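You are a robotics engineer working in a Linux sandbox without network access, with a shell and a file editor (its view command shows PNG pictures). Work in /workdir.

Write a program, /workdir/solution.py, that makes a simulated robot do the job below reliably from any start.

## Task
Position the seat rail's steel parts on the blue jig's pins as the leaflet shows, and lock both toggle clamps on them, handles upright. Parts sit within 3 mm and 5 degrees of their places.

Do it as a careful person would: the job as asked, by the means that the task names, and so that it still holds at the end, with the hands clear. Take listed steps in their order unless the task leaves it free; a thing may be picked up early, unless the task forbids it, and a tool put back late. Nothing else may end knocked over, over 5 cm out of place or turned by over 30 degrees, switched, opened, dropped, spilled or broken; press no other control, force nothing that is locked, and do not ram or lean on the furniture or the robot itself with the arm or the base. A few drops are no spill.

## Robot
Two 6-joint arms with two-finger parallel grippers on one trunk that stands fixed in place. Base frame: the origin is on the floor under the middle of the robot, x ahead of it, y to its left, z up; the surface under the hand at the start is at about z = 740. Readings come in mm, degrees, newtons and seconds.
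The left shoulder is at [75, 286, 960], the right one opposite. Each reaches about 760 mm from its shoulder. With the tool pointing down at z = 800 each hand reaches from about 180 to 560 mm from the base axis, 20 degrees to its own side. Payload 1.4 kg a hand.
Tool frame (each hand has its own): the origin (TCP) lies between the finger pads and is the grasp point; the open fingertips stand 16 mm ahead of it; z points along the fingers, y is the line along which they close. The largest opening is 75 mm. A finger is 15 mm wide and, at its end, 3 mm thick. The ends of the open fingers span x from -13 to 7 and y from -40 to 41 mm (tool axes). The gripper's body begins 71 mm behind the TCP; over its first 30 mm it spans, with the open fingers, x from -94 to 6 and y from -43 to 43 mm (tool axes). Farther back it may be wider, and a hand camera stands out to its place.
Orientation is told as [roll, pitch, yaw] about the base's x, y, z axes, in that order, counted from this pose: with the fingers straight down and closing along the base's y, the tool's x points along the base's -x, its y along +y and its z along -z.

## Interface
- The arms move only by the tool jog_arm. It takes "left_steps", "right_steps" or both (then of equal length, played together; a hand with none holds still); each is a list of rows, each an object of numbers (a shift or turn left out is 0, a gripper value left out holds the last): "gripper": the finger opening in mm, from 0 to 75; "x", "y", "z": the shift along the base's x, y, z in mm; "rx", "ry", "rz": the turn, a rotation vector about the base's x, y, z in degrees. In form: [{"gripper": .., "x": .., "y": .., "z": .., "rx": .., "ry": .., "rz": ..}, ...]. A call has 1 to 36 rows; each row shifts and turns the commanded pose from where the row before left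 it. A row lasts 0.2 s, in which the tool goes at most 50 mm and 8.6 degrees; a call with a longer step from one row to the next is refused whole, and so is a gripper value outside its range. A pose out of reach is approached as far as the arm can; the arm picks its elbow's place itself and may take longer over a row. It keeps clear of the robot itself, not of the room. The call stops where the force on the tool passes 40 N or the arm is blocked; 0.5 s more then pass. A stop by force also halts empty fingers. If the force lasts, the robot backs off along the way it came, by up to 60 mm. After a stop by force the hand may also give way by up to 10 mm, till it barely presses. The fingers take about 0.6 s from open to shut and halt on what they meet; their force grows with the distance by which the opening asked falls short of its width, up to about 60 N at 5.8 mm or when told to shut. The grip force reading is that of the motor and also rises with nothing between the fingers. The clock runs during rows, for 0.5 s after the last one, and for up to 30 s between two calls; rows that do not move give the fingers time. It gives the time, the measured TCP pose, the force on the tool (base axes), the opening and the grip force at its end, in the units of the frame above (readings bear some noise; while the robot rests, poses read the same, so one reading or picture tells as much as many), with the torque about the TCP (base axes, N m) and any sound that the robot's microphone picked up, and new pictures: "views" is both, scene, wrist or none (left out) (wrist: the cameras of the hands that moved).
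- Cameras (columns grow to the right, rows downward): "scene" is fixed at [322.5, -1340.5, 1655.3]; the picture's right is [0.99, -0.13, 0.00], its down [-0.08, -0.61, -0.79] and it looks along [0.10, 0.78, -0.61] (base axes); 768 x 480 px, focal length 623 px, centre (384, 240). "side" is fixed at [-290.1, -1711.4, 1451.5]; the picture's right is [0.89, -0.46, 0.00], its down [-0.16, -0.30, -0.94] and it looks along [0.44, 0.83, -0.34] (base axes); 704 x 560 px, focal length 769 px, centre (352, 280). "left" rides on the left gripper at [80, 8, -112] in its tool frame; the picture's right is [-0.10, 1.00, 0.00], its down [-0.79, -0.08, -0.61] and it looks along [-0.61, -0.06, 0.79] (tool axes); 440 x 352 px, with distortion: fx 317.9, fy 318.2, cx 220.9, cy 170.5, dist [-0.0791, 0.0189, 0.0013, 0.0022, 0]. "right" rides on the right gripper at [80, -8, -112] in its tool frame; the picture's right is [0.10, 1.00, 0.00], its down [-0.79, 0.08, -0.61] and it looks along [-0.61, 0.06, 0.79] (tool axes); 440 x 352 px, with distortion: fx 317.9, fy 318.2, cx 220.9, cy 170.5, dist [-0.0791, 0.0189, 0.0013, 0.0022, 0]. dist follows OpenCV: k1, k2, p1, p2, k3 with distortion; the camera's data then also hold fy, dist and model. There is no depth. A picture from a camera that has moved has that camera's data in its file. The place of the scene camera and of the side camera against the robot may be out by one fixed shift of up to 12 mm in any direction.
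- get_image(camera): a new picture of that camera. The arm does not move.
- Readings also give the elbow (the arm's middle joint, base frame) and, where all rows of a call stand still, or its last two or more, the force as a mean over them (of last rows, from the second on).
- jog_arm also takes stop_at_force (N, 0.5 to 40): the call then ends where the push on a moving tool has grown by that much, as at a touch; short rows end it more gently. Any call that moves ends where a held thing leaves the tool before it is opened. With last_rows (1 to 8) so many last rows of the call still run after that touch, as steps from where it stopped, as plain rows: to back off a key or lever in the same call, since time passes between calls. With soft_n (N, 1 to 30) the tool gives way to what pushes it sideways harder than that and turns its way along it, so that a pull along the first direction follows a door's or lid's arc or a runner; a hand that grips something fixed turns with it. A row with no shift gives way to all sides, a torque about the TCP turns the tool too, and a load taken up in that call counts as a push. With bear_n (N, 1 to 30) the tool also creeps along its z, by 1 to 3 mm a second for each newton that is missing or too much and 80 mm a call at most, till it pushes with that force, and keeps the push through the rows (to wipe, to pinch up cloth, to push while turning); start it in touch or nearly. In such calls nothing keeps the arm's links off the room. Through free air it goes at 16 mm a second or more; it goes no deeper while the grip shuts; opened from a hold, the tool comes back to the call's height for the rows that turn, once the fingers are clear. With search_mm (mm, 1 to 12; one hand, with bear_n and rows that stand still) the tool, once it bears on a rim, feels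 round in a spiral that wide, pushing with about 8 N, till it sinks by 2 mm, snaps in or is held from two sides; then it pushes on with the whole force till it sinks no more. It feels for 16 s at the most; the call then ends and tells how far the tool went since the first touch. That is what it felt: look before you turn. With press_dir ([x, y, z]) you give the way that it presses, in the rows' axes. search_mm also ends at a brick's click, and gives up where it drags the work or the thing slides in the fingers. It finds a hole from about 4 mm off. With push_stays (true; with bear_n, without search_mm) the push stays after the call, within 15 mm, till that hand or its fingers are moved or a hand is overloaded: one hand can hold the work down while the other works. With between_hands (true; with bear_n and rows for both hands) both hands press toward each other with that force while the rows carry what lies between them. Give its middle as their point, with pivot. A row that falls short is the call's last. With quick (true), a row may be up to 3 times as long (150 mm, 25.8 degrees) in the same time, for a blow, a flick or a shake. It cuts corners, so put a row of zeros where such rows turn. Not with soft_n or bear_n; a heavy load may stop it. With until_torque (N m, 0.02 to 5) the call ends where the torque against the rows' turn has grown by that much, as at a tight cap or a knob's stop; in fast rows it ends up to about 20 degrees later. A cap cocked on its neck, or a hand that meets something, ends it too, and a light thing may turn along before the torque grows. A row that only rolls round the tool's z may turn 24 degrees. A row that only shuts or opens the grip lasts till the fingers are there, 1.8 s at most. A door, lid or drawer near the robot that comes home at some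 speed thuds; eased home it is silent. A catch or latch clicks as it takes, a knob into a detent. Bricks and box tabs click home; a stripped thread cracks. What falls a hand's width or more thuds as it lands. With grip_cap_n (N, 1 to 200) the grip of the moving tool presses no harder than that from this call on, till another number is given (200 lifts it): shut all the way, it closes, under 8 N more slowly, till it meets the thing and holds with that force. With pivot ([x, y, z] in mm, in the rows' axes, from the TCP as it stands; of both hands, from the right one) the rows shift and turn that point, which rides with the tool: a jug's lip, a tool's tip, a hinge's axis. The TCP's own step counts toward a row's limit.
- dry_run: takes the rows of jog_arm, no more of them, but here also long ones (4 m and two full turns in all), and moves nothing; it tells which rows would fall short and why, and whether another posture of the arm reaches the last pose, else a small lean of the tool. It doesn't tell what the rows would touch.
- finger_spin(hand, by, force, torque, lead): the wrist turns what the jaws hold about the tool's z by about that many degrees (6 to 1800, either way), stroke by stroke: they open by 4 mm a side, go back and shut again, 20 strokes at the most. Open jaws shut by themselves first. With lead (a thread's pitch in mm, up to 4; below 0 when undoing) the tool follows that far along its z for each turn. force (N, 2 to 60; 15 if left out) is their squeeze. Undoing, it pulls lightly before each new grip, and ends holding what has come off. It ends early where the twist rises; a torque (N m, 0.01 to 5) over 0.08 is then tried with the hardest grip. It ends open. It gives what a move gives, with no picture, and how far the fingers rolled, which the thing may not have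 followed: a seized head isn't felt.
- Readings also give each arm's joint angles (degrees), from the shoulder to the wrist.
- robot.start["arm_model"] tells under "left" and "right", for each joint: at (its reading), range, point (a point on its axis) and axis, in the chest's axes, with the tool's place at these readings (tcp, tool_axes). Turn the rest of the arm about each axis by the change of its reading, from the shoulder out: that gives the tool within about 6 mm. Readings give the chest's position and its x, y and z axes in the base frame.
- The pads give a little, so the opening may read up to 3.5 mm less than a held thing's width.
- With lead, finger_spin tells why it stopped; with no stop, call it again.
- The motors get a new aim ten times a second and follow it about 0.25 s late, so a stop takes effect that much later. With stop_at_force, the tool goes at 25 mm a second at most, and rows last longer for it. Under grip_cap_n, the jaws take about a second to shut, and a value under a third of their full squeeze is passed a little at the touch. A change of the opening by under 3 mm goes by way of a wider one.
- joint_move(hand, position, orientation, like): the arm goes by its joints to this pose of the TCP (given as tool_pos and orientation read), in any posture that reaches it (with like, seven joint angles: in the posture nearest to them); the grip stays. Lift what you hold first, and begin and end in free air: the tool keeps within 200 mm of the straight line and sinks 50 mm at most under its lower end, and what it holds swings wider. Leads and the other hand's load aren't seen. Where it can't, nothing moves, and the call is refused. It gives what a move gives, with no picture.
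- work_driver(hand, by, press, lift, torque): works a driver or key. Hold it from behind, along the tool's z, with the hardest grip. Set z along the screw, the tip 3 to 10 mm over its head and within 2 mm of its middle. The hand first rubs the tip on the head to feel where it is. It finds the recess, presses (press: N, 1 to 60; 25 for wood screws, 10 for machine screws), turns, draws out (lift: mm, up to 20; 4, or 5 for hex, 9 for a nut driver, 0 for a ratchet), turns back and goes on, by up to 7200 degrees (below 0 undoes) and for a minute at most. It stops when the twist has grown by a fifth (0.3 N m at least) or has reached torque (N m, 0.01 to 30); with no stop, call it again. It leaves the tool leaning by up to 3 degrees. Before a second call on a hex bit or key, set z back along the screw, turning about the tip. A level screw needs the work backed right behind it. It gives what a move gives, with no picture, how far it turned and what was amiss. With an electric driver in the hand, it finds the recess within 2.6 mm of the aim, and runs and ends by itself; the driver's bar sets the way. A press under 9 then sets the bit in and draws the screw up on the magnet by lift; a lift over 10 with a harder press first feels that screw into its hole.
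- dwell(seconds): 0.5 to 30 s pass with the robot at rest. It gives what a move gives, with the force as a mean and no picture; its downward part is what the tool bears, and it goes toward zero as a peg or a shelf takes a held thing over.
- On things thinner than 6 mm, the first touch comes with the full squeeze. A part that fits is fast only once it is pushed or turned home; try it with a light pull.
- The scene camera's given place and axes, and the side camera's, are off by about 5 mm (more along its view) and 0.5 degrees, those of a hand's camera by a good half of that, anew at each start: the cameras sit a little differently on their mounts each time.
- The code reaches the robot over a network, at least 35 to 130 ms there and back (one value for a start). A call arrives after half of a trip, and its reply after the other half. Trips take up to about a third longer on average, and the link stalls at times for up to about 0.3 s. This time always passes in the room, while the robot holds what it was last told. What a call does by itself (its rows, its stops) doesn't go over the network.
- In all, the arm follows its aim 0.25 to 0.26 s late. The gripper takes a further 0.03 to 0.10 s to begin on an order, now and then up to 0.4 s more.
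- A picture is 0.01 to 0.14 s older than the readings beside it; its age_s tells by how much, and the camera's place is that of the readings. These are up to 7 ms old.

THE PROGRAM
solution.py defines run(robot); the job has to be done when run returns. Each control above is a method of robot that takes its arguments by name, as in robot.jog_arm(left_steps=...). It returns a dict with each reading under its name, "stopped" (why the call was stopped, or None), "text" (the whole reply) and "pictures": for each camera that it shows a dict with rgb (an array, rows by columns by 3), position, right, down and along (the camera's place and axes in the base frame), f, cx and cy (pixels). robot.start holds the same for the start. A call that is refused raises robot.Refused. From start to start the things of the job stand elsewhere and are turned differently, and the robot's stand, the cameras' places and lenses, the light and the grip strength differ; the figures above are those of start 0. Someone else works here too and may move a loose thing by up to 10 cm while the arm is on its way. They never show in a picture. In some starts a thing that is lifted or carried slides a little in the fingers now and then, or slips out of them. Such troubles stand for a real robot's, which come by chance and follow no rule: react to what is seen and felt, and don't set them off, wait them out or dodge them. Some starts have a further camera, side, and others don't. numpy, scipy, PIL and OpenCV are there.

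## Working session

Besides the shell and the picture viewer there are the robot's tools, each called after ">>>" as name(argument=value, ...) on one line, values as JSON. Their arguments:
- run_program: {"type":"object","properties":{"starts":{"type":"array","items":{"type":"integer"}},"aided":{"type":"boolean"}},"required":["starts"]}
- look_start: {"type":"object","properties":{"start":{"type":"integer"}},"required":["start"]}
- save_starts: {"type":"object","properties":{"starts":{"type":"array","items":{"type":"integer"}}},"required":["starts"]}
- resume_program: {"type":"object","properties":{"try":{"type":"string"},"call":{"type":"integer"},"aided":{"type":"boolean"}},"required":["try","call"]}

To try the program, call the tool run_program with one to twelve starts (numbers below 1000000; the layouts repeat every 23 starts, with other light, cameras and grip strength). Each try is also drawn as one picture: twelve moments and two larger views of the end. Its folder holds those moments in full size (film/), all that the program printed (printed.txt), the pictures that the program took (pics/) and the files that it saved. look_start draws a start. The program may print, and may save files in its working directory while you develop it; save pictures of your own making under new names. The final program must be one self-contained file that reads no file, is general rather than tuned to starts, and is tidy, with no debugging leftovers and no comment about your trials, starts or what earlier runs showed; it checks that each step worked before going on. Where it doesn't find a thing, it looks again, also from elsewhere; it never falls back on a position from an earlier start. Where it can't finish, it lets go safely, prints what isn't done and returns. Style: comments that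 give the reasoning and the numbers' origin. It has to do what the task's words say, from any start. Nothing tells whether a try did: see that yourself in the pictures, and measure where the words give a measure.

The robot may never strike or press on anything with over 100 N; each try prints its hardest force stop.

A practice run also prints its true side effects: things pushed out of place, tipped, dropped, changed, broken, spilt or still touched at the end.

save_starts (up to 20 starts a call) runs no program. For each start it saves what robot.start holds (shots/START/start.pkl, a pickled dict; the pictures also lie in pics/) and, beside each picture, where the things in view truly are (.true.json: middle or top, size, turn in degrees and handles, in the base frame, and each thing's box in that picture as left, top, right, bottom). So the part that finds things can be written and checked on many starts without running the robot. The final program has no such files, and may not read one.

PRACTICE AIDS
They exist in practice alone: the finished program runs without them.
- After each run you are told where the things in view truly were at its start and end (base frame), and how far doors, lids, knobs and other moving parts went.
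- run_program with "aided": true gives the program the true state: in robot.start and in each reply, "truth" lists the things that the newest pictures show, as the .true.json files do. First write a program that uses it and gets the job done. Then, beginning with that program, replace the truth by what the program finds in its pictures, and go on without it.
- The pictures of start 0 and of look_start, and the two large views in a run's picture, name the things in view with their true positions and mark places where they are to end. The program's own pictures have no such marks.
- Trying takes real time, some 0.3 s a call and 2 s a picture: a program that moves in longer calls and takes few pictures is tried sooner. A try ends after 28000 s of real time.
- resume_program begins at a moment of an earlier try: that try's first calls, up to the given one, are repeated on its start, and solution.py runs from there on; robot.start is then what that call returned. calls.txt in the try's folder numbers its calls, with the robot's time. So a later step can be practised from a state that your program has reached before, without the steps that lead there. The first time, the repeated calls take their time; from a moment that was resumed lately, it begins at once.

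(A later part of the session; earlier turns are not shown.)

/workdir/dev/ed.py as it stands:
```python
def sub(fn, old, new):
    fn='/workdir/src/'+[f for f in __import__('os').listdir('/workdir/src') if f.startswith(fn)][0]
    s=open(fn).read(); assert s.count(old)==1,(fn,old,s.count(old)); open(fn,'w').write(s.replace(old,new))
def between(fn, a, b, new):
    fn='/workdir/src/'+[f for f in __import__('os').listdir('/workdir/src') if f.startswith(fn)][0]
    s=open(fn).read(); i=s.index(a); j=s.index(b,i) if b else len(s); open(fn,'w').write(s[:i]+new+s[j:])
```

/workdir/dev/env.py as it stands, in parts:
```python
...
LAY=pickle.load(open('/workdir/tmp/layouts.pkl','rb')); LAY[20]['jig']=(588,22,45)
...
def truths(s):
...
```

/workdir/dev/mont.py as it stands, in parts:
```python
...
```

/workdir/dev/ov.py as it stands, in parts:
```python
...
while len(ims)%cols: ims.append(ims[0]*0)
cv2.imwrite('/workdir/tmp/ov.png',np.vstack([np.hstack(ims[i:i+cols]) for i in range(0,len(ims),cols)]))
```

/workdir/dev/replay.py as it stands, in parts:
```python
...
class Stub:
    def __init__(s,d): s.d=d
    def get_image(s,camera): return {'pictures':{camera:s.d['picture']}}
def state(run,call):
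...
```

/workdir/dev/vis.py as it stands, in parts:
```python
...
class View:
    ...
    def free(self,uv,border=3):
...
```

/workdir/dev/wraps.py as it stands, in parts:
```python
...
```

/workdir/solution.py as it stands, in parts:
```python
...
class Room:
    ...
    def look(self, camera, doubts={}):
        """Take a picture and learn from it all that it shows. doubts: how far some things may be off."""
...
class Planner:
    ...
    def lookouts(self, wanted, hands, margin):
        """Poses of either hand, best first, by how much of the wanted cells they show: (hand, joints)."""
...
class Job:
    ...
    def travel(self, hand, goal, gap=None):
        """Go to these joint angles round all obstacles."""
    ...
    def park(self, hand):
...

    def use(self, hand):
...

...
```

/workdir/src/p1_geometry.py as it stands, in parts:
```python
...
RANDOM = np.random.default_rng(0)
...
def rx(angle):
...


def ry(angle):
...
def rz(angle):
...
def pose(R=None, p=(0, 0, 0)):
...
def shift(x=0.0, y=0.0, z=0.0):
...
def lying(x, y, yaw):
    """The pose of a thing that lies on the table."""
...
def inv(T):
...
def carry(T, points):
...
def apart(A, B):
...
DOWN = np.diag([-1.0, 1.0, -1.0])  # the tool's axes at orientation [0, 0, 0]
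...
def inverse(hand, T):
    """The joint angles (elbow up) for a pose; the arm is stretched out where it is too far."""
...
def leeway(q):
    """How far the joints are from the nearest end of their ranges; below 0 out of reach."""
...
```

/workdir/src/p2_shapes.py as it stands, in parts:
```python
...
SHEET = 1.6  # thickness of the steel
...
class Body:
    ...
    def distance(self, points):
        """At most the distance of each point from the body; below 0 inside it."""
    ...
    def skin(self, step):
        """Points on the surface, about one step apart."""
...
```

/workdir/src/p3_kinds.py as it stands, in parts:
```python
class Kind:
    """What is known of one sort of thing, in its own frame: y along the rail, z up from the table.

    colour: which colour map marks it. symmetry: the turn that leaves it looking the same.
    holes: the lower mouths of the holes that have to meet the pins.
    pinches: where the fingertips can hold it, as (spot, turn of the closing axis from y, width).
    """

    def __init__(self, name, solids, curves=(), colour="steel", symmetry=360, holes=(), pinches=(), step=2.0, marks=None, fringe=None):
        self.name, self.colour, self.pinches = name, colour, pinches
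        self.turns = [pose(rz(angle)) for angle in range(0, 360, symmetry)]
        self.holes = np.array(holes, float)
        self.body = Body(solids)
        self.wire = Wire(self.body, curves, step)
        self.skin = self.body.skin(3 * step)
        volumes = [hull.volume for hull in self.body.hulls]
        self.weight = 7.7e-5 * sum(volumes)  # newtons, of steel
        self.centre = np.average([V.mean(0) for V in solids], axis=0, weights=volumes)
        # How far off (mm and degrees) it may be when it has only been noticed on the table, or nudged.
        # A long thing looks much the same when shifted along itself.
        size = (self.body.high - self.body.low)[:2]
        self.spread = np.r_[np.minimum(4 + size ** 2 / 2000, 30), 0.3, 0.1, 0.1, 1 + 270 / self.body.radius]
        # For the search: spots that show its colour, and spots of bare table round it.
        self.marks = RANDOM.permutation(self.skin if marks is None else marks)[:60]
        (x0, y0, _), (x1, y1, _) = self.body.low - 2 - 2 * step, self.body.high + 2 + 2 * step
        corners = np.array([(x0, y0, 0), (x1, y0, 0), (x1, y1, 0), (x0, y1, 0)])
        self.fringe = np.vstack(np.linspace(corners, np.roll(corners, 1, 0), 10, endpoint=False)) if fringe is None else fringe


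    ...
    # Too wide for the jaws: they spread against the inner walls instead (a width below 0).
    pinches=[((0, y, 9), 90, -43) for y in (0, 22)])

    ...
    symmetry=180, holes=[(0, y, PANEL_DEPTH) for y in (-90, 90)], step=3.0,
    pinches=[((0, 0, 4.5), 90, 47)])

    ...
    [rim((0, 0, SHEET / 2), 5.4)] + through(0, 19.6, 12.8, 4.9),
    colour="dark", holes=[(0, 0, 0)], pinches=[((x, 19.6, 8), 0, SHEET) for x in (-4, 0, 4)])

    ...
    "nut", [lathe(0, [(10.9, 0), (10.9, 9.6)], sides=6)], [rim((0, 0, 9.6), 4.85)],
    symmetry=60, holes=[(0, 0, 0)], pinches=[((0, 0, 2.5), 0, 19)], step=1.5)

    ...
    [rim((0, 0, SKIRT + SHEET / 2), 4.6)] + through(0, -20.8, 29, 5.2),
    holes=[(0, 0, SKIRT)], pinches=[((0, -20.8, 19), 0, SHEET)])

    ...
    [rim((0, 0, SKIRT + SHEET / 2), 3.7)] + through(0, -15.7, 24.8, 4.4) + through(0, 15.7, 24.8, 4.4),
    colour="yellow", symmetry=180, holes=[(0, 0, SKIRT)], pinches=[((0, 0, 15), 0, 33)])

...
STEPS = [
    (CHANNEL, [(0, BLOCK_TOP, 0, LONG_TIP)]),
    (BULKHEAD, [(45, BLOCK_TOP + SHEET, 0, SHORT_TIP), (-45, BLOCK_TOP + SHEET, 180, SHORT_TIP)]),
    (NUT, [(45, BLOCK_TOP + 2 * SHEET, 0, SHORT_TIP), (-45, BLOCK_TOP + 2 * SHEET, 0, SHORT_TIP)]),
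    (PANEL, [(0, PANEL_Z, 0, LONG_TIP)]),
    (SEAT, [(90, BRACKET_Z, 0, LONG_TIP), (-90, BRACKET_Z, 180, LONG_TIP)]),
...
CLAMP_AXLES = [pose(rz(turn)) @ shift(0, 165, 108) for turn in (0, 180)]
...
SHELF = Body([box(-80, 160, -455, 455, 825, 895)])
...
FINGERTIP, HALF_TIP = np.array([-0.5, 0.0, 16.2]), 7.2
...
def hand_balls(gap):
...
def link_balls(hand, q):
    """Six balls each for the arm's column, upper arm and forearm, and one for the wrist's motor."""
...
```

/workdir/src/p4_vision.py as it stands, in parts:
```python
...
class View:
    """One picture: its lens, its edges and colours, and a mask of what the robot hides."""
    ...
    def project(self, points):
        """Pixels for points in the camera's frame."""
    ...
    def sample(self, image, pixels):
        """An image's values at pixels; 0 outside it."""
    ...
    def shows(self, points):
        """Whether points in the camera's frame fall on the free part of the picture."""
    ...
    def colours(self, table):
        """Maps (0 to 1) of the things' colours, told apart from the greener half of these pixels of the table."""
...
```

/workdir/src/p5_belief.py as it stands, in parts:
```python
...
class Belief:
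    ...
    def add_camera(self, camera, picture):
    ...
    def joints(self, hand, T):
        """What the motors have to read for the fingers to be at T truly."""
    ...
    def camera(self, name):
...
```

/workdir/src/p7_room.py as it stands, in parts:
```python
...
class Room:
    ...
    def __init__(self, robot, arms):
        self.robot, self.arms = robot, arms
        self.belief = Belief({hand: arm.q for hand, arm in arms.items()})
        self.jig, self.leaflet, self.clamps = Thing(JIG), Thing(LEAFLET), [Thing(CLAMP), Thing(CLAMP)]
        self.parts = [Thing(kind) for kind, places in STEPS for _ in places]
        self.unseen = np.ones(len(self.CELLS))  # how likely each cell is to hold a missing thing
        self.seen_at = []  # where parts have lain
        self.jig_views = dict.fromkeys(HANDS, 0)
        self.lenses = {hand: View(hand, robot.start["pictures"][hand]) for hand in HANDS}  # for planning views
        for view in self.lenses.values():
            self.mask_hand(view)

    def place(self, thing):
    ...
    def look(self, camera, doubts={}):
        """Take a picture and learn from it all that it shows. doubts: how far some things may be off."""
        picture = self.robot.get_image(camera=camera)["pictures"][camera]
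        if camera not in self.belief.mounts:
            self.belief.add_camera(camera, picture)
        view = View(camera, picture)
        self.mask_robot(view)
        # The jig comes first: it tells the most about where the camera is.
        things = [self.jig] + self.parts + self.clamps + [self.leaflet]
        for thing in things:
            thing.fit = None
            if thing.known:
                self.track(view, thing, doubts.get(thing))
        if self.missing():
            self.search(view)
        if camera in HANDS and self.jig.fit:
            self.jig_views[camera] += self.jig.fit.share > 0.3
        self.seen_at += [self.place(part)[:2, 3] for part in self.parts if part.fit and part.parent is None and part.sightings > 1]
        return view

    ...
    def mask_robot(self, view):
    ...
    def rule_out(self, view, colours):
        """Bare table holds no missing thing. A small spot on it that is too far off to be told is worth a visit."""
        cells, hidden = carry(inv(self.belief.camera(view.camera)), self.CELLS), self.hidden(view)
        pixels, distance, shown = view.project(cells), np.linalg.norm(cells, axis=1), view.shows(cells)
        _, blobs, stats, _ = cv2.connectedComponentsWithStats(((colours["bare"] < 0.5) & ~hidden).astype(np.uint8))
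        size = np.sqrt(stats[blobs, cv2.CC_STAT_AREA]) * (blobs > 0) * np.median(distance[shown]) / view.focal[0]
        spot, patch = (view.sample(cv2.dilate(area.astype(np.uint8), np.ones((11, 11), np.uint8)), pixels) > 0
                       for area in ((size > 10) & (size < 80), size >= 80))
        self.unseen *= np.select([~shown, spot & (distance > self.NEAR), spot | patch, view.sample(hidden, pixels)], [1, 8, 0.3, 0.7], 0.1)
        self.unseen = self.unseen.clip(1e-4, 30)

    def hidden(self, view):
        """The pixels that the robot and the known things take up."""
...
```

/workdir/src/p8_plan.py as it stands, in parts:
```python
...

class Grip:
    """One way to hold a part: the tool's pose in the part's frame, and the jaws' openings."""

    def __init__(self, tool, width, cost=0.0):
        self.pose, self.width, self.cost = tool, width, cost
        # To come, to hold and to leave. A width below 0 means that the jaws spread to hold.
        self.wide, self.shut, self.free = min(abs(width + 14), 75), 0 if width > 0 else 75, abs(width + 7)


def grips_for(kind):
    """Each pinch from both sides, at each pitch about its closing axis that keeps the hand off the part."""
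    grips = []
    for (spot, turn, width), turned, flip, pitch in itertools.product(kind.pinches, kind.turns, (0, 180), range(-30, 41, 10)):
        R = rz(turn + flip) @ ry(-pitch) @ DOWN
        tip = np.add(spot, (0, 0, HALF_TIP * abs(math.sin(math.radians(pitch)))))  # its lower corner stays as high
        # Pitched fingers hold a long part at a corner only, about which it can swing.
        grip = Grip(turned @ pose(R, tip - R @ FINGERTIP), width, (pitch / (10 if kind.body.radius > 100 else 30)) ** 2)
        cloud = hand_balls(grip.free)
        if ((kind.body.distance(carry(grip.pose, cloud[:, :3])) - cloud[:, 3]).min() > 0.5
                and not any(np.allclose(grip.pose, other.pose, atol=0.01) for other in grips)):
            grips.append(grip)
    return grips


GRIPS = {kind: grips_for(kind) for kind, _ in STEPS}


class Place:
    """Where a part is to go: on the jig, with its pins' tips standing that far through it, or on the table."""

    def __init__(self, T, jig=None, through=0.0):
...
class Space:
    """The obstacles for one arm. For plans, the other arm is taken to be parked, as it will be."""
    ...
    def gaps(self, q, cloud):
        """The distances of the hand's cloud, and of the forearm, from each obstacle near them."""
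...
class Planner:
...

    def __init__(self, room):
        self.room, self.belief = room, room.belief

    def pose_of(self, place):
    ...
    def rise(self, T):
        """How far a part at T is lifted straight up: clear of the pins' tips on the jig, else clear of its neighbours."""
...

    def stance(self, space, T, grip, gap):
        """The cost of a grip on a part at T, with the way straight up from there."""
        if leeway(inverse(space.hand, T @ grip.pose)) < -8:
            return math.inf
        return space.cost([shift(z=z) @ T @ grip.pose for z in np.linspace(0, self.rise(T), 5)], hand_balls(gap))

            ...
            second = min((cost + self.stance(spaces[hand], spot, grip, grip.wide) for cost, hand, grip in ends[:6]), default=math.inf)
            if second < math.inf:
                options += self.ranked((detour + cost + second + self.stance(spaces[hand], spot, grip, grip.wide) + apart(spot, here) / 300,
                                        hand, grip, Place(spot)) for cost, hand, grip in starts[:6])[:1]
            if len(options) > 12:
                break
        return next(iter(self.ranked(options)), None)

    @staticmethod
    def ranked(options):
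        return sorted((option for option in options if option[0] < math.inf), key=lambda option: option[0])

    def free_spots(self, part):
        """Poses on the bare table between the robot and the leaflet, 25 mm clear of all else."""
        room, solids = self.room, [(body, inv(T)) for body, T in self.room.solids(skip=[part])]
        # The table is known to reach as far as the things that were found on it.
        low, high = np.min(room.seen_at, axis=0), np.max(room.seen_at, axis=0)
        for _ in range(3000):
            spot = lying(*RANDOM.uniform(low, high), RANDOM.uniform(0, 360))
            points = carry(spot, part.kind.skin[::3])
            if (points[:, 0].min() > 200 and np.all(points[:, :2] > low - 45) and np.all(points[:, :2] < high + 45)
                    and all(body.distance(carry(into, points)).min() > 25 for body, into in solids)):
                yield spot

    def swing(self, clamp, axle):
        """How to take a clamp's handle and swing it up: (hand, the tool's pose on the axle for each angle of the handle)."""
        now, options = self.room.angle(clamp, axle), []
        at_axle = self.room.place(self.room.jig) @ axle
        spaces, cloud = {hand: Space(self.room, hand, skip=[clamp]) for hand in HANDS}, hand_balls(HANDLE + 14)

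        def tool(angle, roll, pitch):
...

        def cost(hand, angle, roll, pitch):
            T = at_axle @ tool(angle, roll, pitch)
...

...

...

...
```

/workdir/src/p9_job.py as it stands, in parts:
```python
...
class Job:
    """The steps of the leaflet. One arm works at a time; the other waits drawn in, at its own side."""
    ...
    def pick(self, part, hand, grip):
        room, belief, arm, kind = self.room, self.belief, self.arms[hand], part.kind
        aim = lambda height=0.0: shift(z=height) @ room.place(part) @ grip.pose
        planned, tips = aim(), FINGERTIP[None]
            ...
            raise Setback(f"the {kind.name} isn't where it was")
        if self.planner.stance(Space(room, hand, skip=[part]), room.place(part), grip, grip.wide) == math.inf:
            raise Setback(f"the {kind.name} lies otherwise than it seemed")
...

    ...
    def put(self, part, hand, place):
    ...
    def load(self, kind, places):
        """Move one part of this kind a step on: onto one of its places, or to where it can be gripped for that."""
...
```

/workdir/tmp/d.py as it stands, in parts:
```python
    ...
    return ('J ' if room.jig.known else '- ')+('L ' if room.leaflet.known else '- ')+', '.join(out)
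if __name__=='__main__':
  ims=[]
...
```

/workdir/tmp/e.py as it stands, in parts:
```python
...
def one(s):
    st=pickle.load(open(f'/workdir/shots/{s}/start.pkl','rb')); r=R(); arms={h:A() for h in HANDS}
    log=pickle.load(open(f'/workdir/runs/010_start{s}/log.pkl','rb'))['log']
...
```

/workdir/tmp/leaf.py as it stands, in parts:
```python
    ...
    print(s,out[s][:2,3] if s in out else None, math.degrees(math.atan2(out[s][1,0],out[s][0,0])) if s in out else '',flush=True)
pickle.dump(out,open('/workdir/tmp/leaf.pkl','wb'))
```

```bash
cd /workdir; python3 - <<'EOF'
exec(open('/workdir/dev/ed.py').read())
# kinds
sub('p3','''    pinches: where the fingertips can hold it, as (spot, turn of the closing axis from y, width).
''','''    pinches: where the fingertips can hold it, as (spot, turn of the closing axis from y, width, skew).
    The jaws may come askew by up to skew degrees; closing, they turn the part square to themselves.
''')
sub('p3','pinches=[((0, y, 9), 90, -43) for y in (0, 22)])','pinches=[((0, y, 9), 90, -43, 0) for y in (0, 22)])')
sub('p3','pinches=[((0, 0, 4.5), 90, 47)])','pinches=[((0, y, 4.5), 90, 47, 0) for y in (0, 15)])')
sub('p3','pinches=[((x, 19.6, 8), 0, SHEET) for x in (-4, 0, 4)])','pinches=[((x, 19.6, 8), 0, SHEET, 0 if x else 45) for x in (-4, 0, 4)])')
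sub('p3','pinches=[((0, 0, 2.5), 0, 19)]','pinches=[((0, 0, 2.5), 0, 19, 0)]')
sub('p3','pinches=[((0, -20.8, 19), 0, SHEET)])','pinches=[((0, -20.8, 19), 0, SHEET, 45), ((0, 2, 3), 90, 51, 0)])')
sub('p3','pinches=[((0, 0, 15), 0, 33)])','pinches=[((0, 0, 15), 0, 33, 15), ((0, 0, 3), 90, 50, 0)])')
between('p8','class Grip:','GRIPS =','''class Grip:
    """One way to hold a part: the tool's pose in the part's frame, as it holds and as it comes, and the jaws' openings."""

    def __init__(self, tool, width, cost=0.0, askew=None):
        self.pose, self.width, self.cost = tool, width, cost
        self.coming = tool if askew is None else askew @ tool
        # To come, to hold and to leave. A width below 0 means that the jaws spread to hold.
        self.wide = abs(width + 14) if askew is None else 60
        self.shut, self.free = 0 if width > 0 else 75, abs(width + 7)


def grips_for(kind):
    """Each pinch from both sides, at each pitch about its closing axis that keeps the hand off the part."""
    grips = []
    for (spot, turn, width, most), turned, flip, pitch in itertools.product(kind.pinches, kind.turns, (0, 180), (*range(-30, 41, 10), 46)):
        R = rz(turn + flip) @ ry(-pitch) @ DOWN
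        tip = np.add(spot, (0, 0, HALF_TIP * abs(math.sin(math.radians(pitch)))))  # its lower corner stays as high
        # Pitched fingers hold a long part at a corner only, about which its weight can swing it.
        cost = (pitch / (12 if kind.body.radius > 100 else 30)) ** 2 + (kind.weight * spot[1] / 70) ** 2 + (turn != kind.pinches[0][1])
        for skew in range(-most, most + 1, 15) if pitch >= 20 else [0]:  # only a far part calls for a skew
            askew = turned @ shift(*spot) @ pose(rz(skew)) @ inv(turned @ shift(*spot)) if skew else None
            grip = Grip(turned @ pose(R, tip - R @ FINGERTIP), width, cost + abs(skew) / 6, askew)
            if not any(np.allclose(grip.coming, other.coming, atol=0.01) for other in grips) and all(
                    (kind.body.distance(carry(tool, cloud[:, :3])) - cloud[:, 3]).min() > 0.5
                    for tool, cloud in ((grip.pose, hand_balls(grip.free)), (grip.coming, hand_balls(grip.wide)))):
                grips.append(grip)
    return grips


''')
between('p8','    def stance(','    @staticmethod','''    def stance(self, space, T, grip, taking):
        """The cost of taking or leaving a part at T with a grip, with the way straight up from there."""
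        tool = T @ (grip.coming if taking else grip.pose)
        if leeway(inverse(space.hand, tool)) < -8:
            return math.inf
        return space.cost([shift(z=z) @ tool for z in np.linspace(0, self.rise(T), 5)], hand_balls(grip.wide if taking else grip.free))

    def move(self, part, places):
        """The best next move of a part toward one of these places: (cost, hand, grip, place)."""
        room, kind, here = self.room, part.kind, self.room.place(part)
        spaces = {hand: Space(room, hand, skip=[part]) for hand in HANDS}
        if part.parent in HANDS:
            starts = [(0.0, part.parent, Grip(inv(here) @ self.belief.tool(part.parent), part.grip.width))]
        else:
            starts = self.ranked((grip.cost + self.stance(spaces[hand], here, grip, True), hand, grip) for hand in HANDS for grip in GRIPS[kind])
        # All grips come in each of the part's symmetric turns, so one turn of a place will do for a part that lies free.
        goals = [Place(place.pose @ turn, place.jig, place.through) for place in places for turn in (kind.turns if part.parent in HANDS else kind.turns[:1])]
        options = self.ranked((cost + self.stance(spaces[hand], self.pose_of(goal), grip, False), hand, grip, goal)
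                              for cost, hand, grip in starts for goal in goals)[:1]
        if starts and not (options and options[0][0] < self.DETOUR + starts[0][0]):
            ends = self.ranked((grip.cost + self.stance(spaces[hand], self.pose_of(goal), grip, False), hand, grip)
                               for hand in HANDS for grip in GRIPS[kind] if grip.coming is grip.pose for goal in places)
            if ends and not (options and options[0][0] < self.DETOUR + starts[0][0] + ends[0][0]):
                options += self.detours(part, spaces, starts[:30], ends[:30])
        return next(iter(self.ranked(options)), None)

    def detours(self, part, spaces, starts, ends):
        """Moves to a spot on the table from which another grip gets the part to its place."""
        here, options = self.room.place(part), []

        def within_reach(spot, grips):
            leeways = [leeway(inverse(hand, spot @ grip.pose)) for _, hand, grip in grips]
            return self.ranked((cost + 6 * math.exp(-spare / 8), cost, hand, grip) for spare, (cost, hand, grip) in zip(leeways, grips) if spare > 0)[:3]

        pairs = [(spot, within_reach(spot, starts), within_reach(spot, ends)) for spot in itertools.islice(self.free_spots(part), 600)]
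        for _, spot, firsts, seconds in self.ranked((a[0][0] + b[0][0] + apart(spot, here) / 300, spot, a, b) for spot, a, b in pairs if a and b)[:60]:
            second = self.DETOUR + apart(spot, here) / 300 + min(cost + self.stance(spaces[hand], spot, grip, True) for _, cost, hand, grip in seconds)
            options += self.ranked((cost + self.stance(spaces[hand], spot, grip, False) + second, hand, grip, Place(spot)) for _, cost, hand, grip in firsts)[:1]
            if len(options) > 7:
                break
        return options

''')
sub('p8','''    def __init__(self, room):
        self.room, self.belief = room, room.belief
''','''    DETOUR = 6.0  # setting a part down and taking it anew is worth it only to avoid a very tight or stretched move

    def __init__(self, room):
        self.room, self.belief = room, room.belief
''')
between('p8','    def free_spots(','    def swing(','''    def free_spots(self, part):
        """Poses on the table, 20 mm clear of all else."""
        room, solids = self.room, [(body, inv(T)) for body, T in self.room.solids(skip=[part])]
        # Patches of table that things hid are closed over; then the rim is left out.
        table = cv2.morphologyEx(np.pad(room.table, 6).astype(np.uint8), cv2.MORPH_CLOSE, np.ones((7, 7), np.uint8))
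        table = cv2.erode(table, np.ones((3, 3), np.uint8))[6:-6, 6:-6]
        cells = room.CELLS[(table.ravel() > 0) & (room.CELLS[:, 0] > 220) & (room.CELLS[:, 0] < 560) & (np.abs(room.CELLS[:, 1]) < 520)]
        for cell in cells[RANDOM.integers(len(cells), size=6000)] if len(cells) else []:
            spot = lying(*(cell[:2] + RANDOM.uniform(-10, 10, 2)), RANDOM.uniform(0, 360))
            points = carry(spot, part.kind.skin[::3])
            rows, columns = np.rint((points - room.CELLS[0]) / 20).astype(int).T[:2]
            if rows.min() > 1 and table[rows, columns].all() and all(body.distance(carry(into, points)).min() > 20 for body, into in solids):
                yield spot

''')
sub('p7','''        self.seen_at = []  # where parts have lain
''','''        self.table = np.zeros((34, 77), bool)  # the cells that have been seen to be bare table
''')
sub('p7','''        self.seen_at += [self.place(part)[:2, 3] for part in self.parts if part.fit and part.parent is None and part.sightings > 1]
''','')
sub('p7','''        self.unseen = self.unseen.clip(1e-4, 30)
''','''        self.unseen = self.unseen.clip(1e-4, 30)
        self.table |= (shown & ~(spot | patch | view.sample(hidden, pixels))).reshape(self.table.shape)
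''')
sub('p9','aim = lambda height=0.0: shift(z=height) @ room.place(part) @ grip.pose','aim = lambda height=0.0: shift(z=height) @ room.place(part) @ grip.coming')
sub('p9','room.place(part), grip, grip.wide) == math.inf','room.place(part), grip, True) == math.inf')
EOF
cat > tmp/plan.py <<'EOF'
exec(open('/workdir/dev/replay.py').read())
LEAF=pickle.load(open('/workdir/tmp/leaf.pkl','rb'))
class R:
    def __init__(s,d): s.start=d
    def get_image(s,camera): return {'pictures':{camera:s.start['pictures'][camera]}}
def world(s):
    j=Job(R(pickle.load(open(f'/workdir/shots/{s}/start.pkl','rb')))); room=j.room; b=j.belief; s%=23
    b.put(room.jig,lying(*LAY[s]['jig']),[1]*6); b.put(room.leaflet,LEAF[s],[1]*6)
    for c,a in zip(room.clamps,CLAMP_AXLES): b.put(c,a@pose(rx(-88)),[1]*6,parent=room.jig)
    for k,T in truths(s): b.put(next(p for p in room.parts if p.kind is k and not p.known),T,[1]*6)
    for c in j.cameras:
        pic=j.room.robot.start['pictures'][c]; b.add_camera(c,pic); v=View(c,pic); room.mask_robot(v)
        cells=carry(inv(b.camera(c)),room.CELLS); room.rule_out(v,v.colours(v.project(cells[v.shows(cells)])))
    room.jig_views=dict.fromkeys(HANDS,5)
    return j
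def gd(g):
    return f"p{-math.degrees(math.asin(g.pose[2,0])):.0f}"+('s' if g.coming is not g.pose else '')+('w' if abs(g.width)>49 else '')
if __name__=='__main__' and len(sys.argv)>1:
  for s in map(int,sys.argv[1:]):
    j=world(s); room=j.room; out=[]; t=time.time(); loaded=[]
    for kind,spots in STEPS:
        places=[Place(pose(rz(turn),(0,y,z)),room.jig,0) for y,z,turn,tip in spots]
        for it in range(6):
            if not places: break
            moves=[(*m,p) for p in room.parts if p.kind is kind and p not in loaded and (m:=j.planner.move(p,places))]
            if not moves:
                for p,pl in zip([p for p in room.parts if p.kind is kind and p not in loaded],places):
                    out.append(f"**{kind.name[:4]}{room.place(p)[:2,3].round()}**"); j.belief.put(p,pl.pose,[1]*6,parent=room.jig); loaded.append(p)
                break
            c,h,g,pl,p=min(moves,key=lambda m:m[0]); j.belief.put(p,pl.pose,[1]*6,parent=pl.jig)
            out.append(f"{kind.name[:2]}{h[0].upper()}{c:.0f}{gd(g)}{'' if pl.jig else '>'}")
            if pl.jig: loaded.append(p); places.remove(min(places,key=lambda o:apart(o.pose,pl.pose)))
    for c,a in zip(room.clamps,CLAMP_AXLES):
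        try: h,arc=j.planner.swing(c,a); out.append(h[0].upper()); j.belief.put(c,a,[1]*6,parent=room.jig)
        except Setback: out.append('**clamp**')
    print(s,f'{time.time()-t:.0f}s',*out,flush=True)
EOF
export OMP_NUM_THREADS=1; (python3 tmp/plan.py 0 1 2 3 4 5 6 7 8 9 10 11 > tmp/o1 2>&1 &  python3 tmp/plan.py 12 13 14 15 16 17 18 19 20 21 22 > tmp/o2 2>&1; wait); cat tmp/o1 tmp/o2
```

```text
0 20s chL11p10> chR2p-0 buR3p20 buR3p20 nuR10p10 nuR10p30 paR3p-0 seR2p30 **seat[ 549. -474.]** beR8p-0> beR2p10 R R
1 24s chR2p-0 buR3p20 buL12p-30> buR3p20 nuR10p10 nuR10p10 paR3p-0 seR3p30 seL9p10> seR1p20 beR6p-10w R R
2 15s chR2p-0 buR6p-0 buR11p-20> buR3p20 nuR12p10 nuR12p10 paR3p-0 seR5p-10w seR7p46s beR2p-0 R R
3 15s chR2p-0 buR3p20 buR3p20 nuR10p30 nuR21p-0> nuR10p10 paR3p-0 seR3p40 seL6p46s beR5p-10w R R
4 25s **chan[414. 259.]** buR3p20 buL10p-10> buR3p20 nuR10p10 nuR13p10 paR3p-0 seR2p20 seL15p40w> seR1p10 beR2p10 R R
5 31s chL2p-0 buL3p20 buL10p-0> buL3p20 nuL21p-10> nuL10p10 nuR24p-20> nuL10p30 **pane[ 291. -204.]** seL2p-0 seR3p40 beL5p-10w L L
6 22s **chan[399.  86.]** buR3p20 buR10p-0> buR3p20 nuR10p30 nuR20p-0> nuR10p30 paR4p-10 seR2p30 seL3p40 **belt[ 561. -461.]** R R
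7 23s chR6p10 buR3p20 buL10p-0> buR3p20 nuR22p-10> nuR10p10 **nut[ 677. -421.]** paR3p-0 seR1p10 seR3p40 beR2p10 R R
8 30s chL5p10 buL3p20 **bulk[604. -92.]** nuL10p10 nuL21p10> nuL10p30 paR15p-0> paL6p-10 seR2p20 seL9p20> seL1p10 beR6p30s L R
9 35s chR2p-0 buR3p20 buR3p20 nuR13p30 **nut[546.  53.]** paR3p-0 seR2p30 seL9p20> seR1p-0 beR9p-0> beR2p-0 R R
10 21s chR4p10 buR4p10 buR11p30s nuR25p-30> nuR10p10 **nut[ 201. -197.]** paR3p-0 seR2p-10 seL10p40> seR1p10 beR2p-0 R R
11 20s chR2p-0 buR3p20 buR4p40 nuR10p10 **nut[570.  47.]** paR3p-0 seR2p20 seL9p10> seR1p20 beR2p10 R R
12 28s chL10p-0> chR3p-0 buL4p30 buL13p40> buR3p20 nuR10p10 nuL20p-10> nuR10p30 paR4p-0 seL2p30 seR12p-30> seR1p10 **belt[ 640. -368.]** L R
13 18s chR4p10 buR3p20 buR8p20s nuR21p-0> nuR10p10 **nut[ 525. -384.]** paR3p-0 seR5p30s seL9p-0> seR1p10 beR5p-10w R R
14 18s chR2p-0 buR3p20 buR5p-0 nuR11p10 nuR22p-30> nuR10p10 paR3p-0 seR2p20 seL14p30w> seR1p-0 beR6p-10w R R
15 24s chR2p-0 buR3p20 buL10p20> buR3p20 nuR21p-10> nuR10p10 nuR23p46> nuR10p30 paR3p-0 seR2p30 seL3p46 beR2p10 R R
16 17s **chan[375. 223.]** buR3p20 buR8p20s nuR10p30 nuL21p10> nuR10p30 paR4p-0 seR3p40 **seat[733. 117.]** beR2p20 L R
17 28s chR15p20> chR2p-0 buR3p20 buL3p30 nuR10p10 nuR10p30 paR3p-0 seR1p10 seL8p10> seR1p10 beR8p-10w R R
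18 26s chR3p-0 buR3p20 buL13p40> buR3p20 nuR11p30 nuL20p-0> nuR10p30 paR4p-0 seR5p30 seL10p40> seR1p10 beR6p-10w L R
19 45s chR6p10 buL4p30 buR10p-10> buR3p20 nuR10p30 nuR12p10 paR3p-0 seR8p40s seL8p-0> seR1p10 beR2p10 R R
20 21s **chan[264. 256.]** buR4p40 buR5p40 **nut[ 607. -242.]** **nut[347.  51.]** **pane[ 745. -328.]** seL13p-10> seL2p-20 **seat[ 792. -204.]** beR4p40 R R
21 32s **chan[364. 253.]** buR3p20 buR5p-0 nuL21p10> nuL10p30 nuR22p30> nuR10p30 paR6p-10 seR1p10 seR2p20 beR12p-10w L R
22 23s **chan[362. 249.]** buL11p30s **bulk[190. -25.]** nuR21p-0> nuR10p10 **nut[179. 205.]** paR13p-0> paR3p-0 seR1p10 seL2p20 beL2p10 R R
```

```bash
cd /workdir; cat > tmp/why.py <<'EOF'
import sys; A=sys.argv[1:]; sys.argv=sys.argv[:1]
exec(open('/workdir/tmp/plan.py').read())
ims=[]
for a in A:
    s,x,y=map(int,a.split(',')); j=world(s); room=j.room
    p=min(room.parts,key=lambda p:np.linalg.norm(room.place(p)[:2,3]-(x,y))); here=room.place(p)
    names=['arm','table']+[t.kind.name[:5] for t in [room.jig,room.leaflet]+room.clamps+room.parts if t is not p]+['foot','foot','shelf']
    res=[]
    for h in HANDS:
        sp=Space(room,h,skip=[p])
        for g in GRIPS[p.kind]:
            Ts=[shift(z=z)@here@g.coming for z in (0,35)]; qs=[j.belief.joints(h,T) for T in Ts]; lw=min(map(leeway,qs))
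            if lw<1: res.append((lw-100,h[0]+gd(g)+f' lw{lw:.0f}')); continue
            cl=hand_balls(g.wide); best=(99,'')
            for q in qs:
                links=link_balls(h,q); pts=np.vstack([carry(j.belief.tool(h,q),cl[:,:3]),links[12:,:3]]); r=np.r_[cl[:,3],links[12:,3]]
                gs=list(sp.gaps(q,cl)[:2])+[(b.distance(carry(i,pts))-r).min() for b,i,_ in sp.solids]
                best=min(best,(min(gs),names[int(np.argmin(gs))]))
            res.append((best[0],h[0]+gd(g)+f' {best[1]}{best[0]:.0f}'))
    res.sort(reverse=True); print(s,p.kind.name,sum(r[0]>1 for r in res),[r[1] for r in res[:6]],'spots',len(list(itertools.islice(j.planner.free_spots(p),600))))
    im=np.full((450,780,3),255,np.uint8); uv=lambda P:np.rint(np.c_[390-P[:,1]/2,430-P[:,0]/2]).astype(np.int32)
    for u in uv(room.CELLS[room.table.ravel()]): cv2.rectangle(im,tuple(u-4),tuple(u+4),(200,255,200),-1)
    for b,T in room.solids()+[(SHELF,np.eye(4))]:
        for V in b.solids: cv2.polylines(im,[cv2.convexHull(uv(carry(T,V)))],True,(0,0,255) if np.allclose(T,here) else (0,0,0))
    cv2.putText(im,str(s),(5,20),0,.7,(255,0,0),2); ims.append(cv2.resize(im,(520,300),interpolation=cv2.INTER_AREA))
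while len(ims)%3: ims.append(ims[0]*0)
cv2.imwrite('/workdir/tmp/ov.png',np.vstack([np.hstack(ims[i:i+3]) for i in range(0,len(ims),3)]))
EOF
OMP_NUM_THREADS=1 python3 tmp/why.py 0,549,-474 4,414,259 5,291,-204 6,561,-461 7,677,-421 8,604,-92 9,546,53 10,201,-197 11,570,47 12,640,-368 13,525,-384 16,733,117 20,347,51 21,364,253 22,190,-25
```

```text
0 seat bracket 1 ['rp20s clamp1', 'rp20s clamp-0', 'rp20s clamp-3', 'rp30s clamp-4', 'rp40s clamp-5', 'rp46s clamp-7'] spots 600
4 channel 33 ['lp-10 table9', 'lp-10 table9', 'lp-0 table9', 'lp-10 table9', 'lp-0 table9', 'lp-0 table9'] spots 600
5 panel 35 ['rp10 table5', 'rp-0 table5', 'rp10 table5', 'rp10 table5', 'rp-0 table5', 'rp-0 table4'] spots 33
6 belt bracket 1 ['rp40 clamp1', 'rp40s clamp1', 'rp30 clamp1', 'rp46 panel1', 'rp30s clamp-0', 'rp20s clamp-0'] spots 600
7 nut 0 ['rp46 clamp1', 'rp46 jig-32', 'rp40 jig-34', 'rp40 lw-5', 'rp46 lw-13', 'rp40 lw-13'] spots 600
8 bulkhead 0 ['rp40s clamp-16', 'rp46s clamp-17', 'rp40s clamp-17', 'rp40s jig-19', 'rp30s jig-20', 'rp30 jig-23'] spots 600
9 nut 0 ['lp46 clamp-5', 'lp20 clamp-5', 'lp30 clamp-7', 'lp30 clamp-8', 'rp30 clamp-8', 'lp40 clamp-8'] spots 600
10 nut 0 ['rp-30 belt -1', 'rp-30 shelf-1', 'rp-30 shelf-3', 'lp46 shelf-9', 'rp-20 shelf-10', 'lp40 shelf-13'] spots 600
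11 nut 0 ['lp30 clamp-7', 'lp40 clamp-8', 'lp20 clamp-9', 'lp30 clamp-12', 'lp46 seat -12', 'lp40 clamp-14'] spots 600
12 belt bracket 0 ['rp46w clamp-10', 'rp30w clamp-16', 'rp40w clamp-18', 'rp46s lw-13', 'rp46s lw-13', 'rp46 lw-13'] spots 600
13 nut 0 ['rp-0 jig-1', 'rp10 clamp-4', 'rp20 clamp-7', 'rp10 clamp-8', 'rp20 clamp-8', 'rp-30 clamp-8'] spots 600
16 seat bracket 0 ['rp46w lw-13', 'rp46s lw-13', 'rp46s lw-13', 'rp46s lw-13', 'rp46s lw-13', 'rp46s lw-13'] spots 600
20 nut 44 ['lp-20 table2', 'lp-10 table2', 'lp-30 table2', 'lp-0 table2', 'rp-30 table2', 'rp-20 table2'] spots 600
21 channel 32 ['lp-10 table9', 'lp-10 table9', 'lp-0 table9', 'lp-0 table9', 'lp-10 table9', 'lp-0 table9'] spots 600
22 bulkhead 0 ['rp-30 shelf-17', 'rp-30 shelf-19', 'rp-30 shelf-21', 'lp-20 shelf-23', 'lp-20 shelf-24', 'lp-20 shelf-26'] spots 600
```

View /workdir/tmp/ov.png

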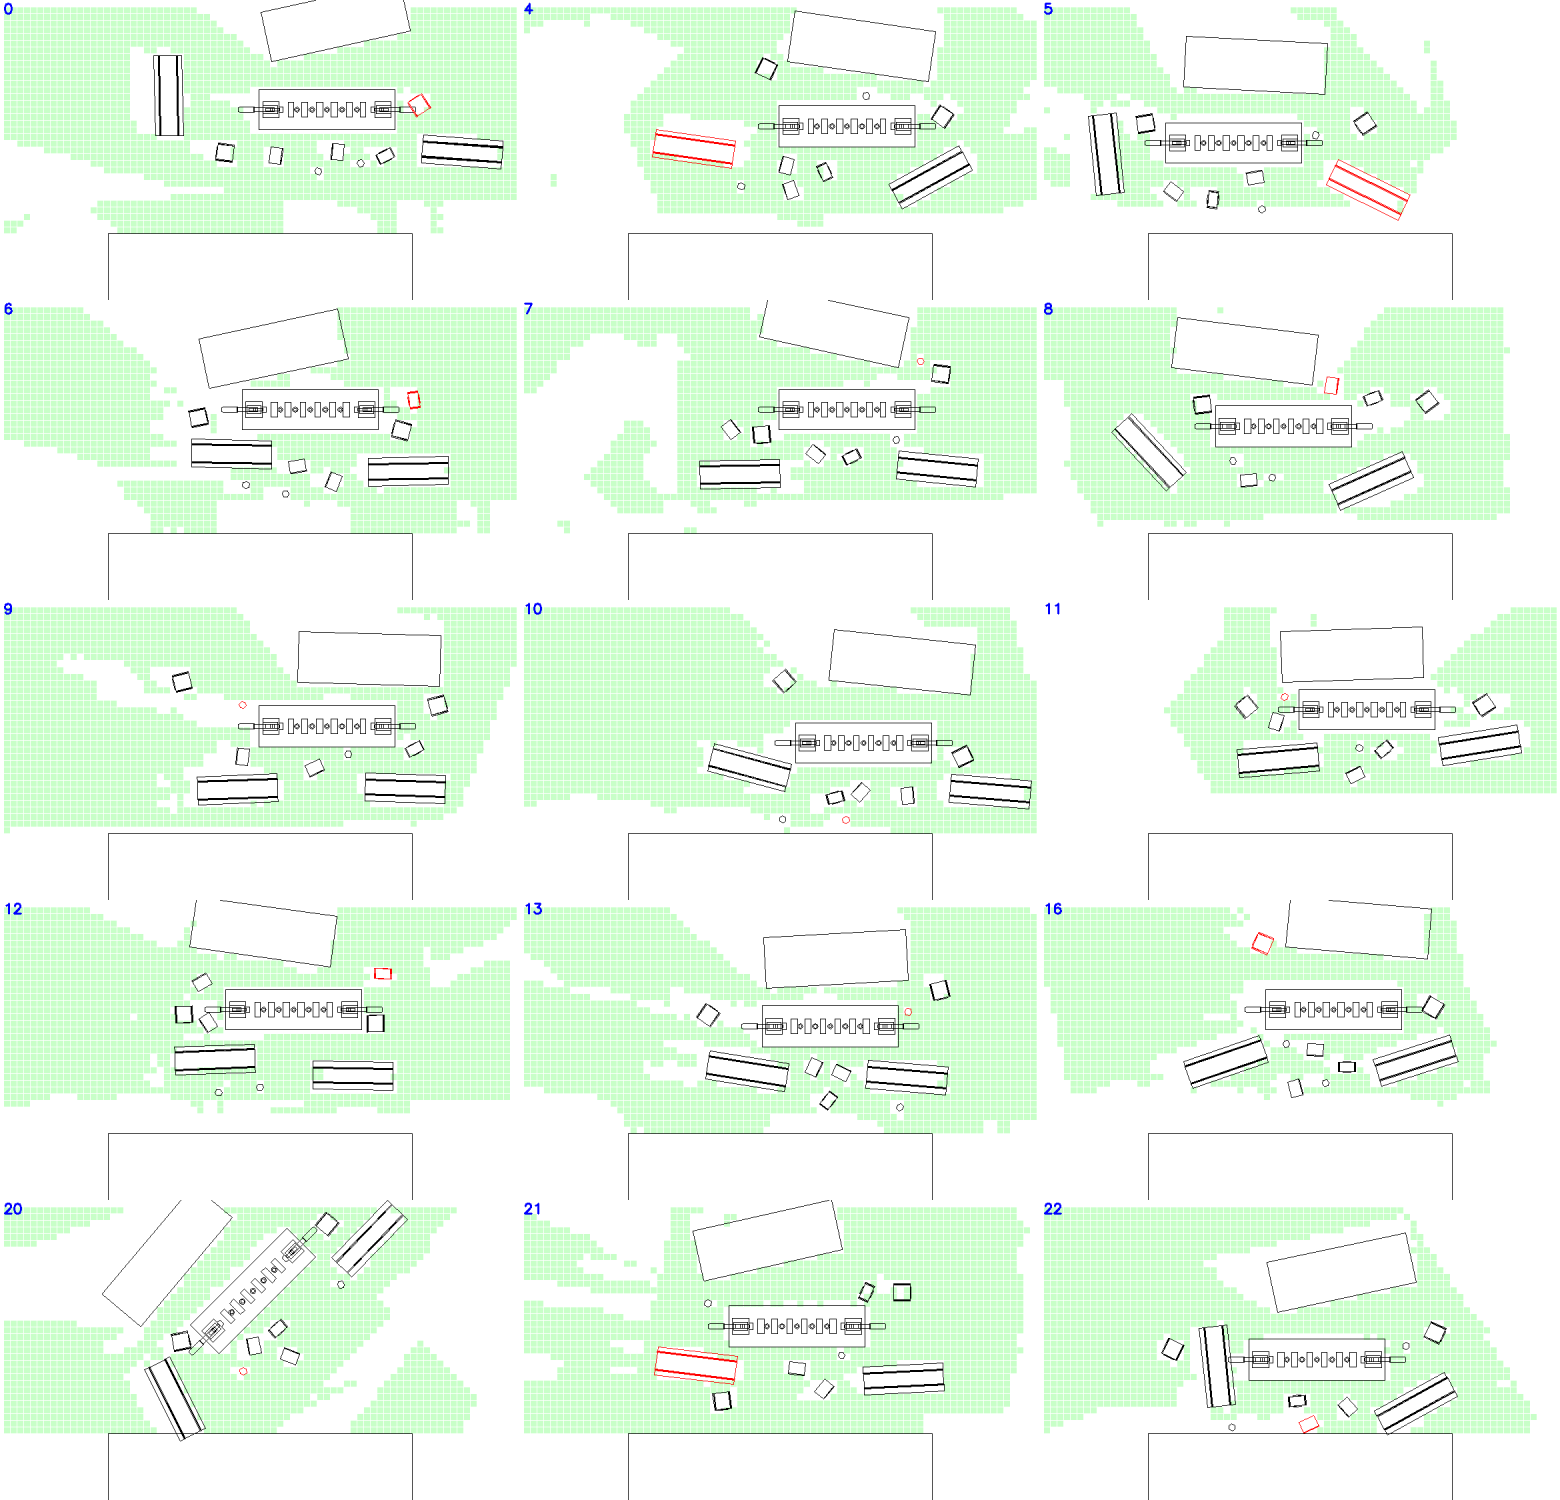

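```bash
cd /workdir; cat src/p*.py > solution.py; cat >> solution.py <<'EOF'

import pickle
def run(robot):
    job = Job(robot); room, b = job.room, job.belief
    for h in HANDS: job.park(h)
    for c in job.cameras: room.look(c)
    for h in HANDS:
        for _ in range(3):
            w = np.exp(-0.5 * np.square((room.CELLS - room.place(room.jig)[:3, 3]) / 60).sum(1))
            hand, goal = job.planner.lookouts(w, [h], 50)[0]; job.use(h); job.travel(h, goal, 75); room.look(h)
    for h in HANDS: job.park(h)
    out = []
    # left camera looks level toward -y
    for Rl in (rz(-75) @ ry(-50) @ DOWN,):
        Tl = pose(Rl, (330, 120, 1130)); ql = b.joints('left', Tl); print(ql); job.travel('left', ql, 75)
        C = b.camera('left'); mid = carry(C, np.array([0, -25, 370]))
        for yaw, pitch, gap in ((0, 0, 75), (90, 0, 75), (135, 0, 20), (-45, 0, 20), (0, 45, 20), (90, 45, 20), (90, 75, 20)):
            R = rz(yaw) @ ry(-pitch) @ DOWN
            q = b.joints('right', pose(R, mid - R @ (0, 0, -100))); print(q)
            if leeway(q) < 0: continue
            try: job.travel('right', q, gap)
            except Setback as e: print(e); continue
            out.append(dict(pic=robot.get_image(camera='left')['pictures']['left'], T=inv(b.camera('left')) @ b.tool('right'), C=inv(b.camera('left')), q=job.arms['right'].q, gap=gap))
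    pickle.dump(out, open('hand.pkl', 'wb'))
EOF
```

```text
(no output)
```

>>> run_program(starts=[21])

```text
start 21: the program ran to its end; ended at 106 s after 29 calls; force stops 0; side effects: none; picture: runs/013_start21/film.png
truly, at the start (base frame, mm): deep rail channel middle [364.0, 253.0, 753.0], turned -97.0 degrees; shallow closing panel middle [324.0, -370.0, 748.0], turned 93.0 degrees; dark bulkhead middle [355.0, -50.0, 751.0], turned 174.0 degrees; weld nut middle [395.0, -184.0, 745.0], turned -115.0 degrees; seat bracket middle [257.0, 174.0, 759.0], turned 7.0 degrees; dark bulkhead middle [294.0, -132.0, 751.0], turned -129.0 degrees; weld nut middle [551.0, 217.0, 745.0], turned -38.0 degrees; seat bracket middle [584.0, -366.0, 759.0], turned 89.0 degrees; belt bracket middle [584.0, -259.0, 757.0], turned 65.0 degrees; red toggle clamp arm middle [482.0, 109.0, 891.0], turned to 88.0 degrees (shut -3.0, open 91.0); red toggle clamp middle [482.0, 173.0, 851.0], turned to 88.0 degrees (shut 0.0, open 88.0); yellow toggle clamp middle [482.0, -273.0, 851.0], turned to 88.0 degrees (shut 0.0, open 88.0); yellow toggle clamp arm middle [482.0, -209.0, 891.0], turned to 88.0 degrees (shut -3.0, open 91.0)
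truly, at the end (base frame, mm): deep rail channel middle [364.0, 253.0, 753.0], turned -97.0 degrees; shallow closing panel middle [324.0, -370.0, 748.0], turned 93.0 degrees; dark bulkhead middle [355.0, -50.0, 751.0], turned 174.0 degrees; weld nut middle [395.0, -184.0, 745.0], turned -115.0 degrees; seat bracket middle [257.0, 174.0, 759.0], turned 7.0 degrees; dark bulkhead middle [294.0, -132.0, 751.0], turned -129.0 degrees; weld nut middle [551.0, 217.0, 745.0], turned -38.0 degrees; seat bracket middle [584.0, -366.0, 759.0], turned 89.0 degrees; belt bracket middle [584.0, -259.0, 757.0], turned 65.0 degrees; red toggle clamp arm middle [482.0, 109.0, 891.0], turned to 88.0 degrees (shut -3.0, open 91.0); yellow toggle clamp arm middle [482.0, -209.0, 891.0], turned to 88.0 degrees (shut -3.0, open 91.0); red toggle clamp middle [482.0, 173.0, 851.0], turned to 88.0 degrees (shut 0.0, open 88.0); yellow toggle clamp middle [482.0, -273.0, 851.0], turned to 88.0 degrees (shut 0.0, open 88.0); leaflet middle [758.0, 48.0, 873.0], turned -77.0 degrees
truly, parts that move: red toggle clamp arm turns from -3 (shut) to 91 (open) degrees: 88 at the start, 88 to 88 on the way, 88 at the end; red toggle clamp turns from 0 (shut) to 88 (open) degrees: 88 at the start, 88 to 88 on the way, 88 at the end; yellow toggle clamp turns from 0 (shut) to 88 (open) degrees: 88 at the start, 88 to 88 on the way, 88 at the end; yellow toggle clamp arm turns from -3 (shut) to 91 (open) degrees: 88 at the start, 88 to 88 on the way, 88 at the end
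[ 18.02766003  -3.88876791  82.74741472  71.09537226  49.84425573
 -46.47808588]
[28.23912632 34.64480359 56.44407361 88.525835   87.67816391 25.76694197]
[ 37.00477726  30.71857536  62.46729048  86.4185825   87.78207637
 -55.46874792]
[ 38.37779731  21.99978713  75.28636386  82.25481911  87.86556911
 -99.09446815]
[25.19638579 27.14856938 68.11250912 84.29727986 87.70632507 67.56716964]
[ 32.53899112  10.27284557  91.28723968  37.78272469 110.4661054
  22.32730925]
[ 29.96316937  14.61757548  83.90979605  54.19627573  49.82929612
 -53.19312886]
[ 24.67708977   4.52116739 105.73085436  10.84201393  26.45007971
 -31.12719809]
```

```bash
cd /workdir; cat > tmp/h.py <<'EOF'
exec(open('/workdir/dev/env.py').read())
D=pickle.load(open('/workdir/runs/013_start21/hand.pkl','rb')); ims=[]
for d in [D[i] for i in (0,1,2,3,4,5)]:
    v=View('left',d['pic']); k=2.4; im=cv2.resize((255*(v.rgb/255.)**0.55).astype(np.uint8),None,fx=k,fy=k,interpolation=cv2.INTER_CUBIC)
    cl=hand_balls(d['gap']); P=np.vstack([carry(d['T'],cl[:,:3]),carry(d['C'],link_balls('right',d['q'])[12:,:3])]); r=np.r_[cl[:,3],link_balls('right',d['q'])[12:,3]]
    m=np.zeros(im.shape[:2],np.uint8)
    for u,rad in zip((v.project(P)+.5)*k,r*v.focal[0]*k/P[:,2]): cv2.circle(m,tuple(np.rint(u).astype(int)),int(max(rad,1)),1,-1)
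    m=cv2.morphologyEx(m,cv2.MORPH_CLOSE,np.ones((25,25),np.uint8))
    cv2.drawContours(im,cv2.findContours(m,cv2.RETR_EXTERNAL,cv2.CHAIN_APPROX_NONE)[0],-1,(255,0,0),1)
    ims.append(im[40:620,270:790])
cv2.imwrite('/workdir/tmp/ov.png',np.vstack([np.hstack(ims[:3]),np.hstack(ims[3:])])[...,::-1])
EOF
python3 tmp/h.py
```

```text
Traceback (most recent call last):
  File "/workdir/tmp/h.py", line 3, in <module>
    for d in [D[i] for i in (0,1,2,3,4,5)]:
              ~^^^
IndexError: list index out of range
```

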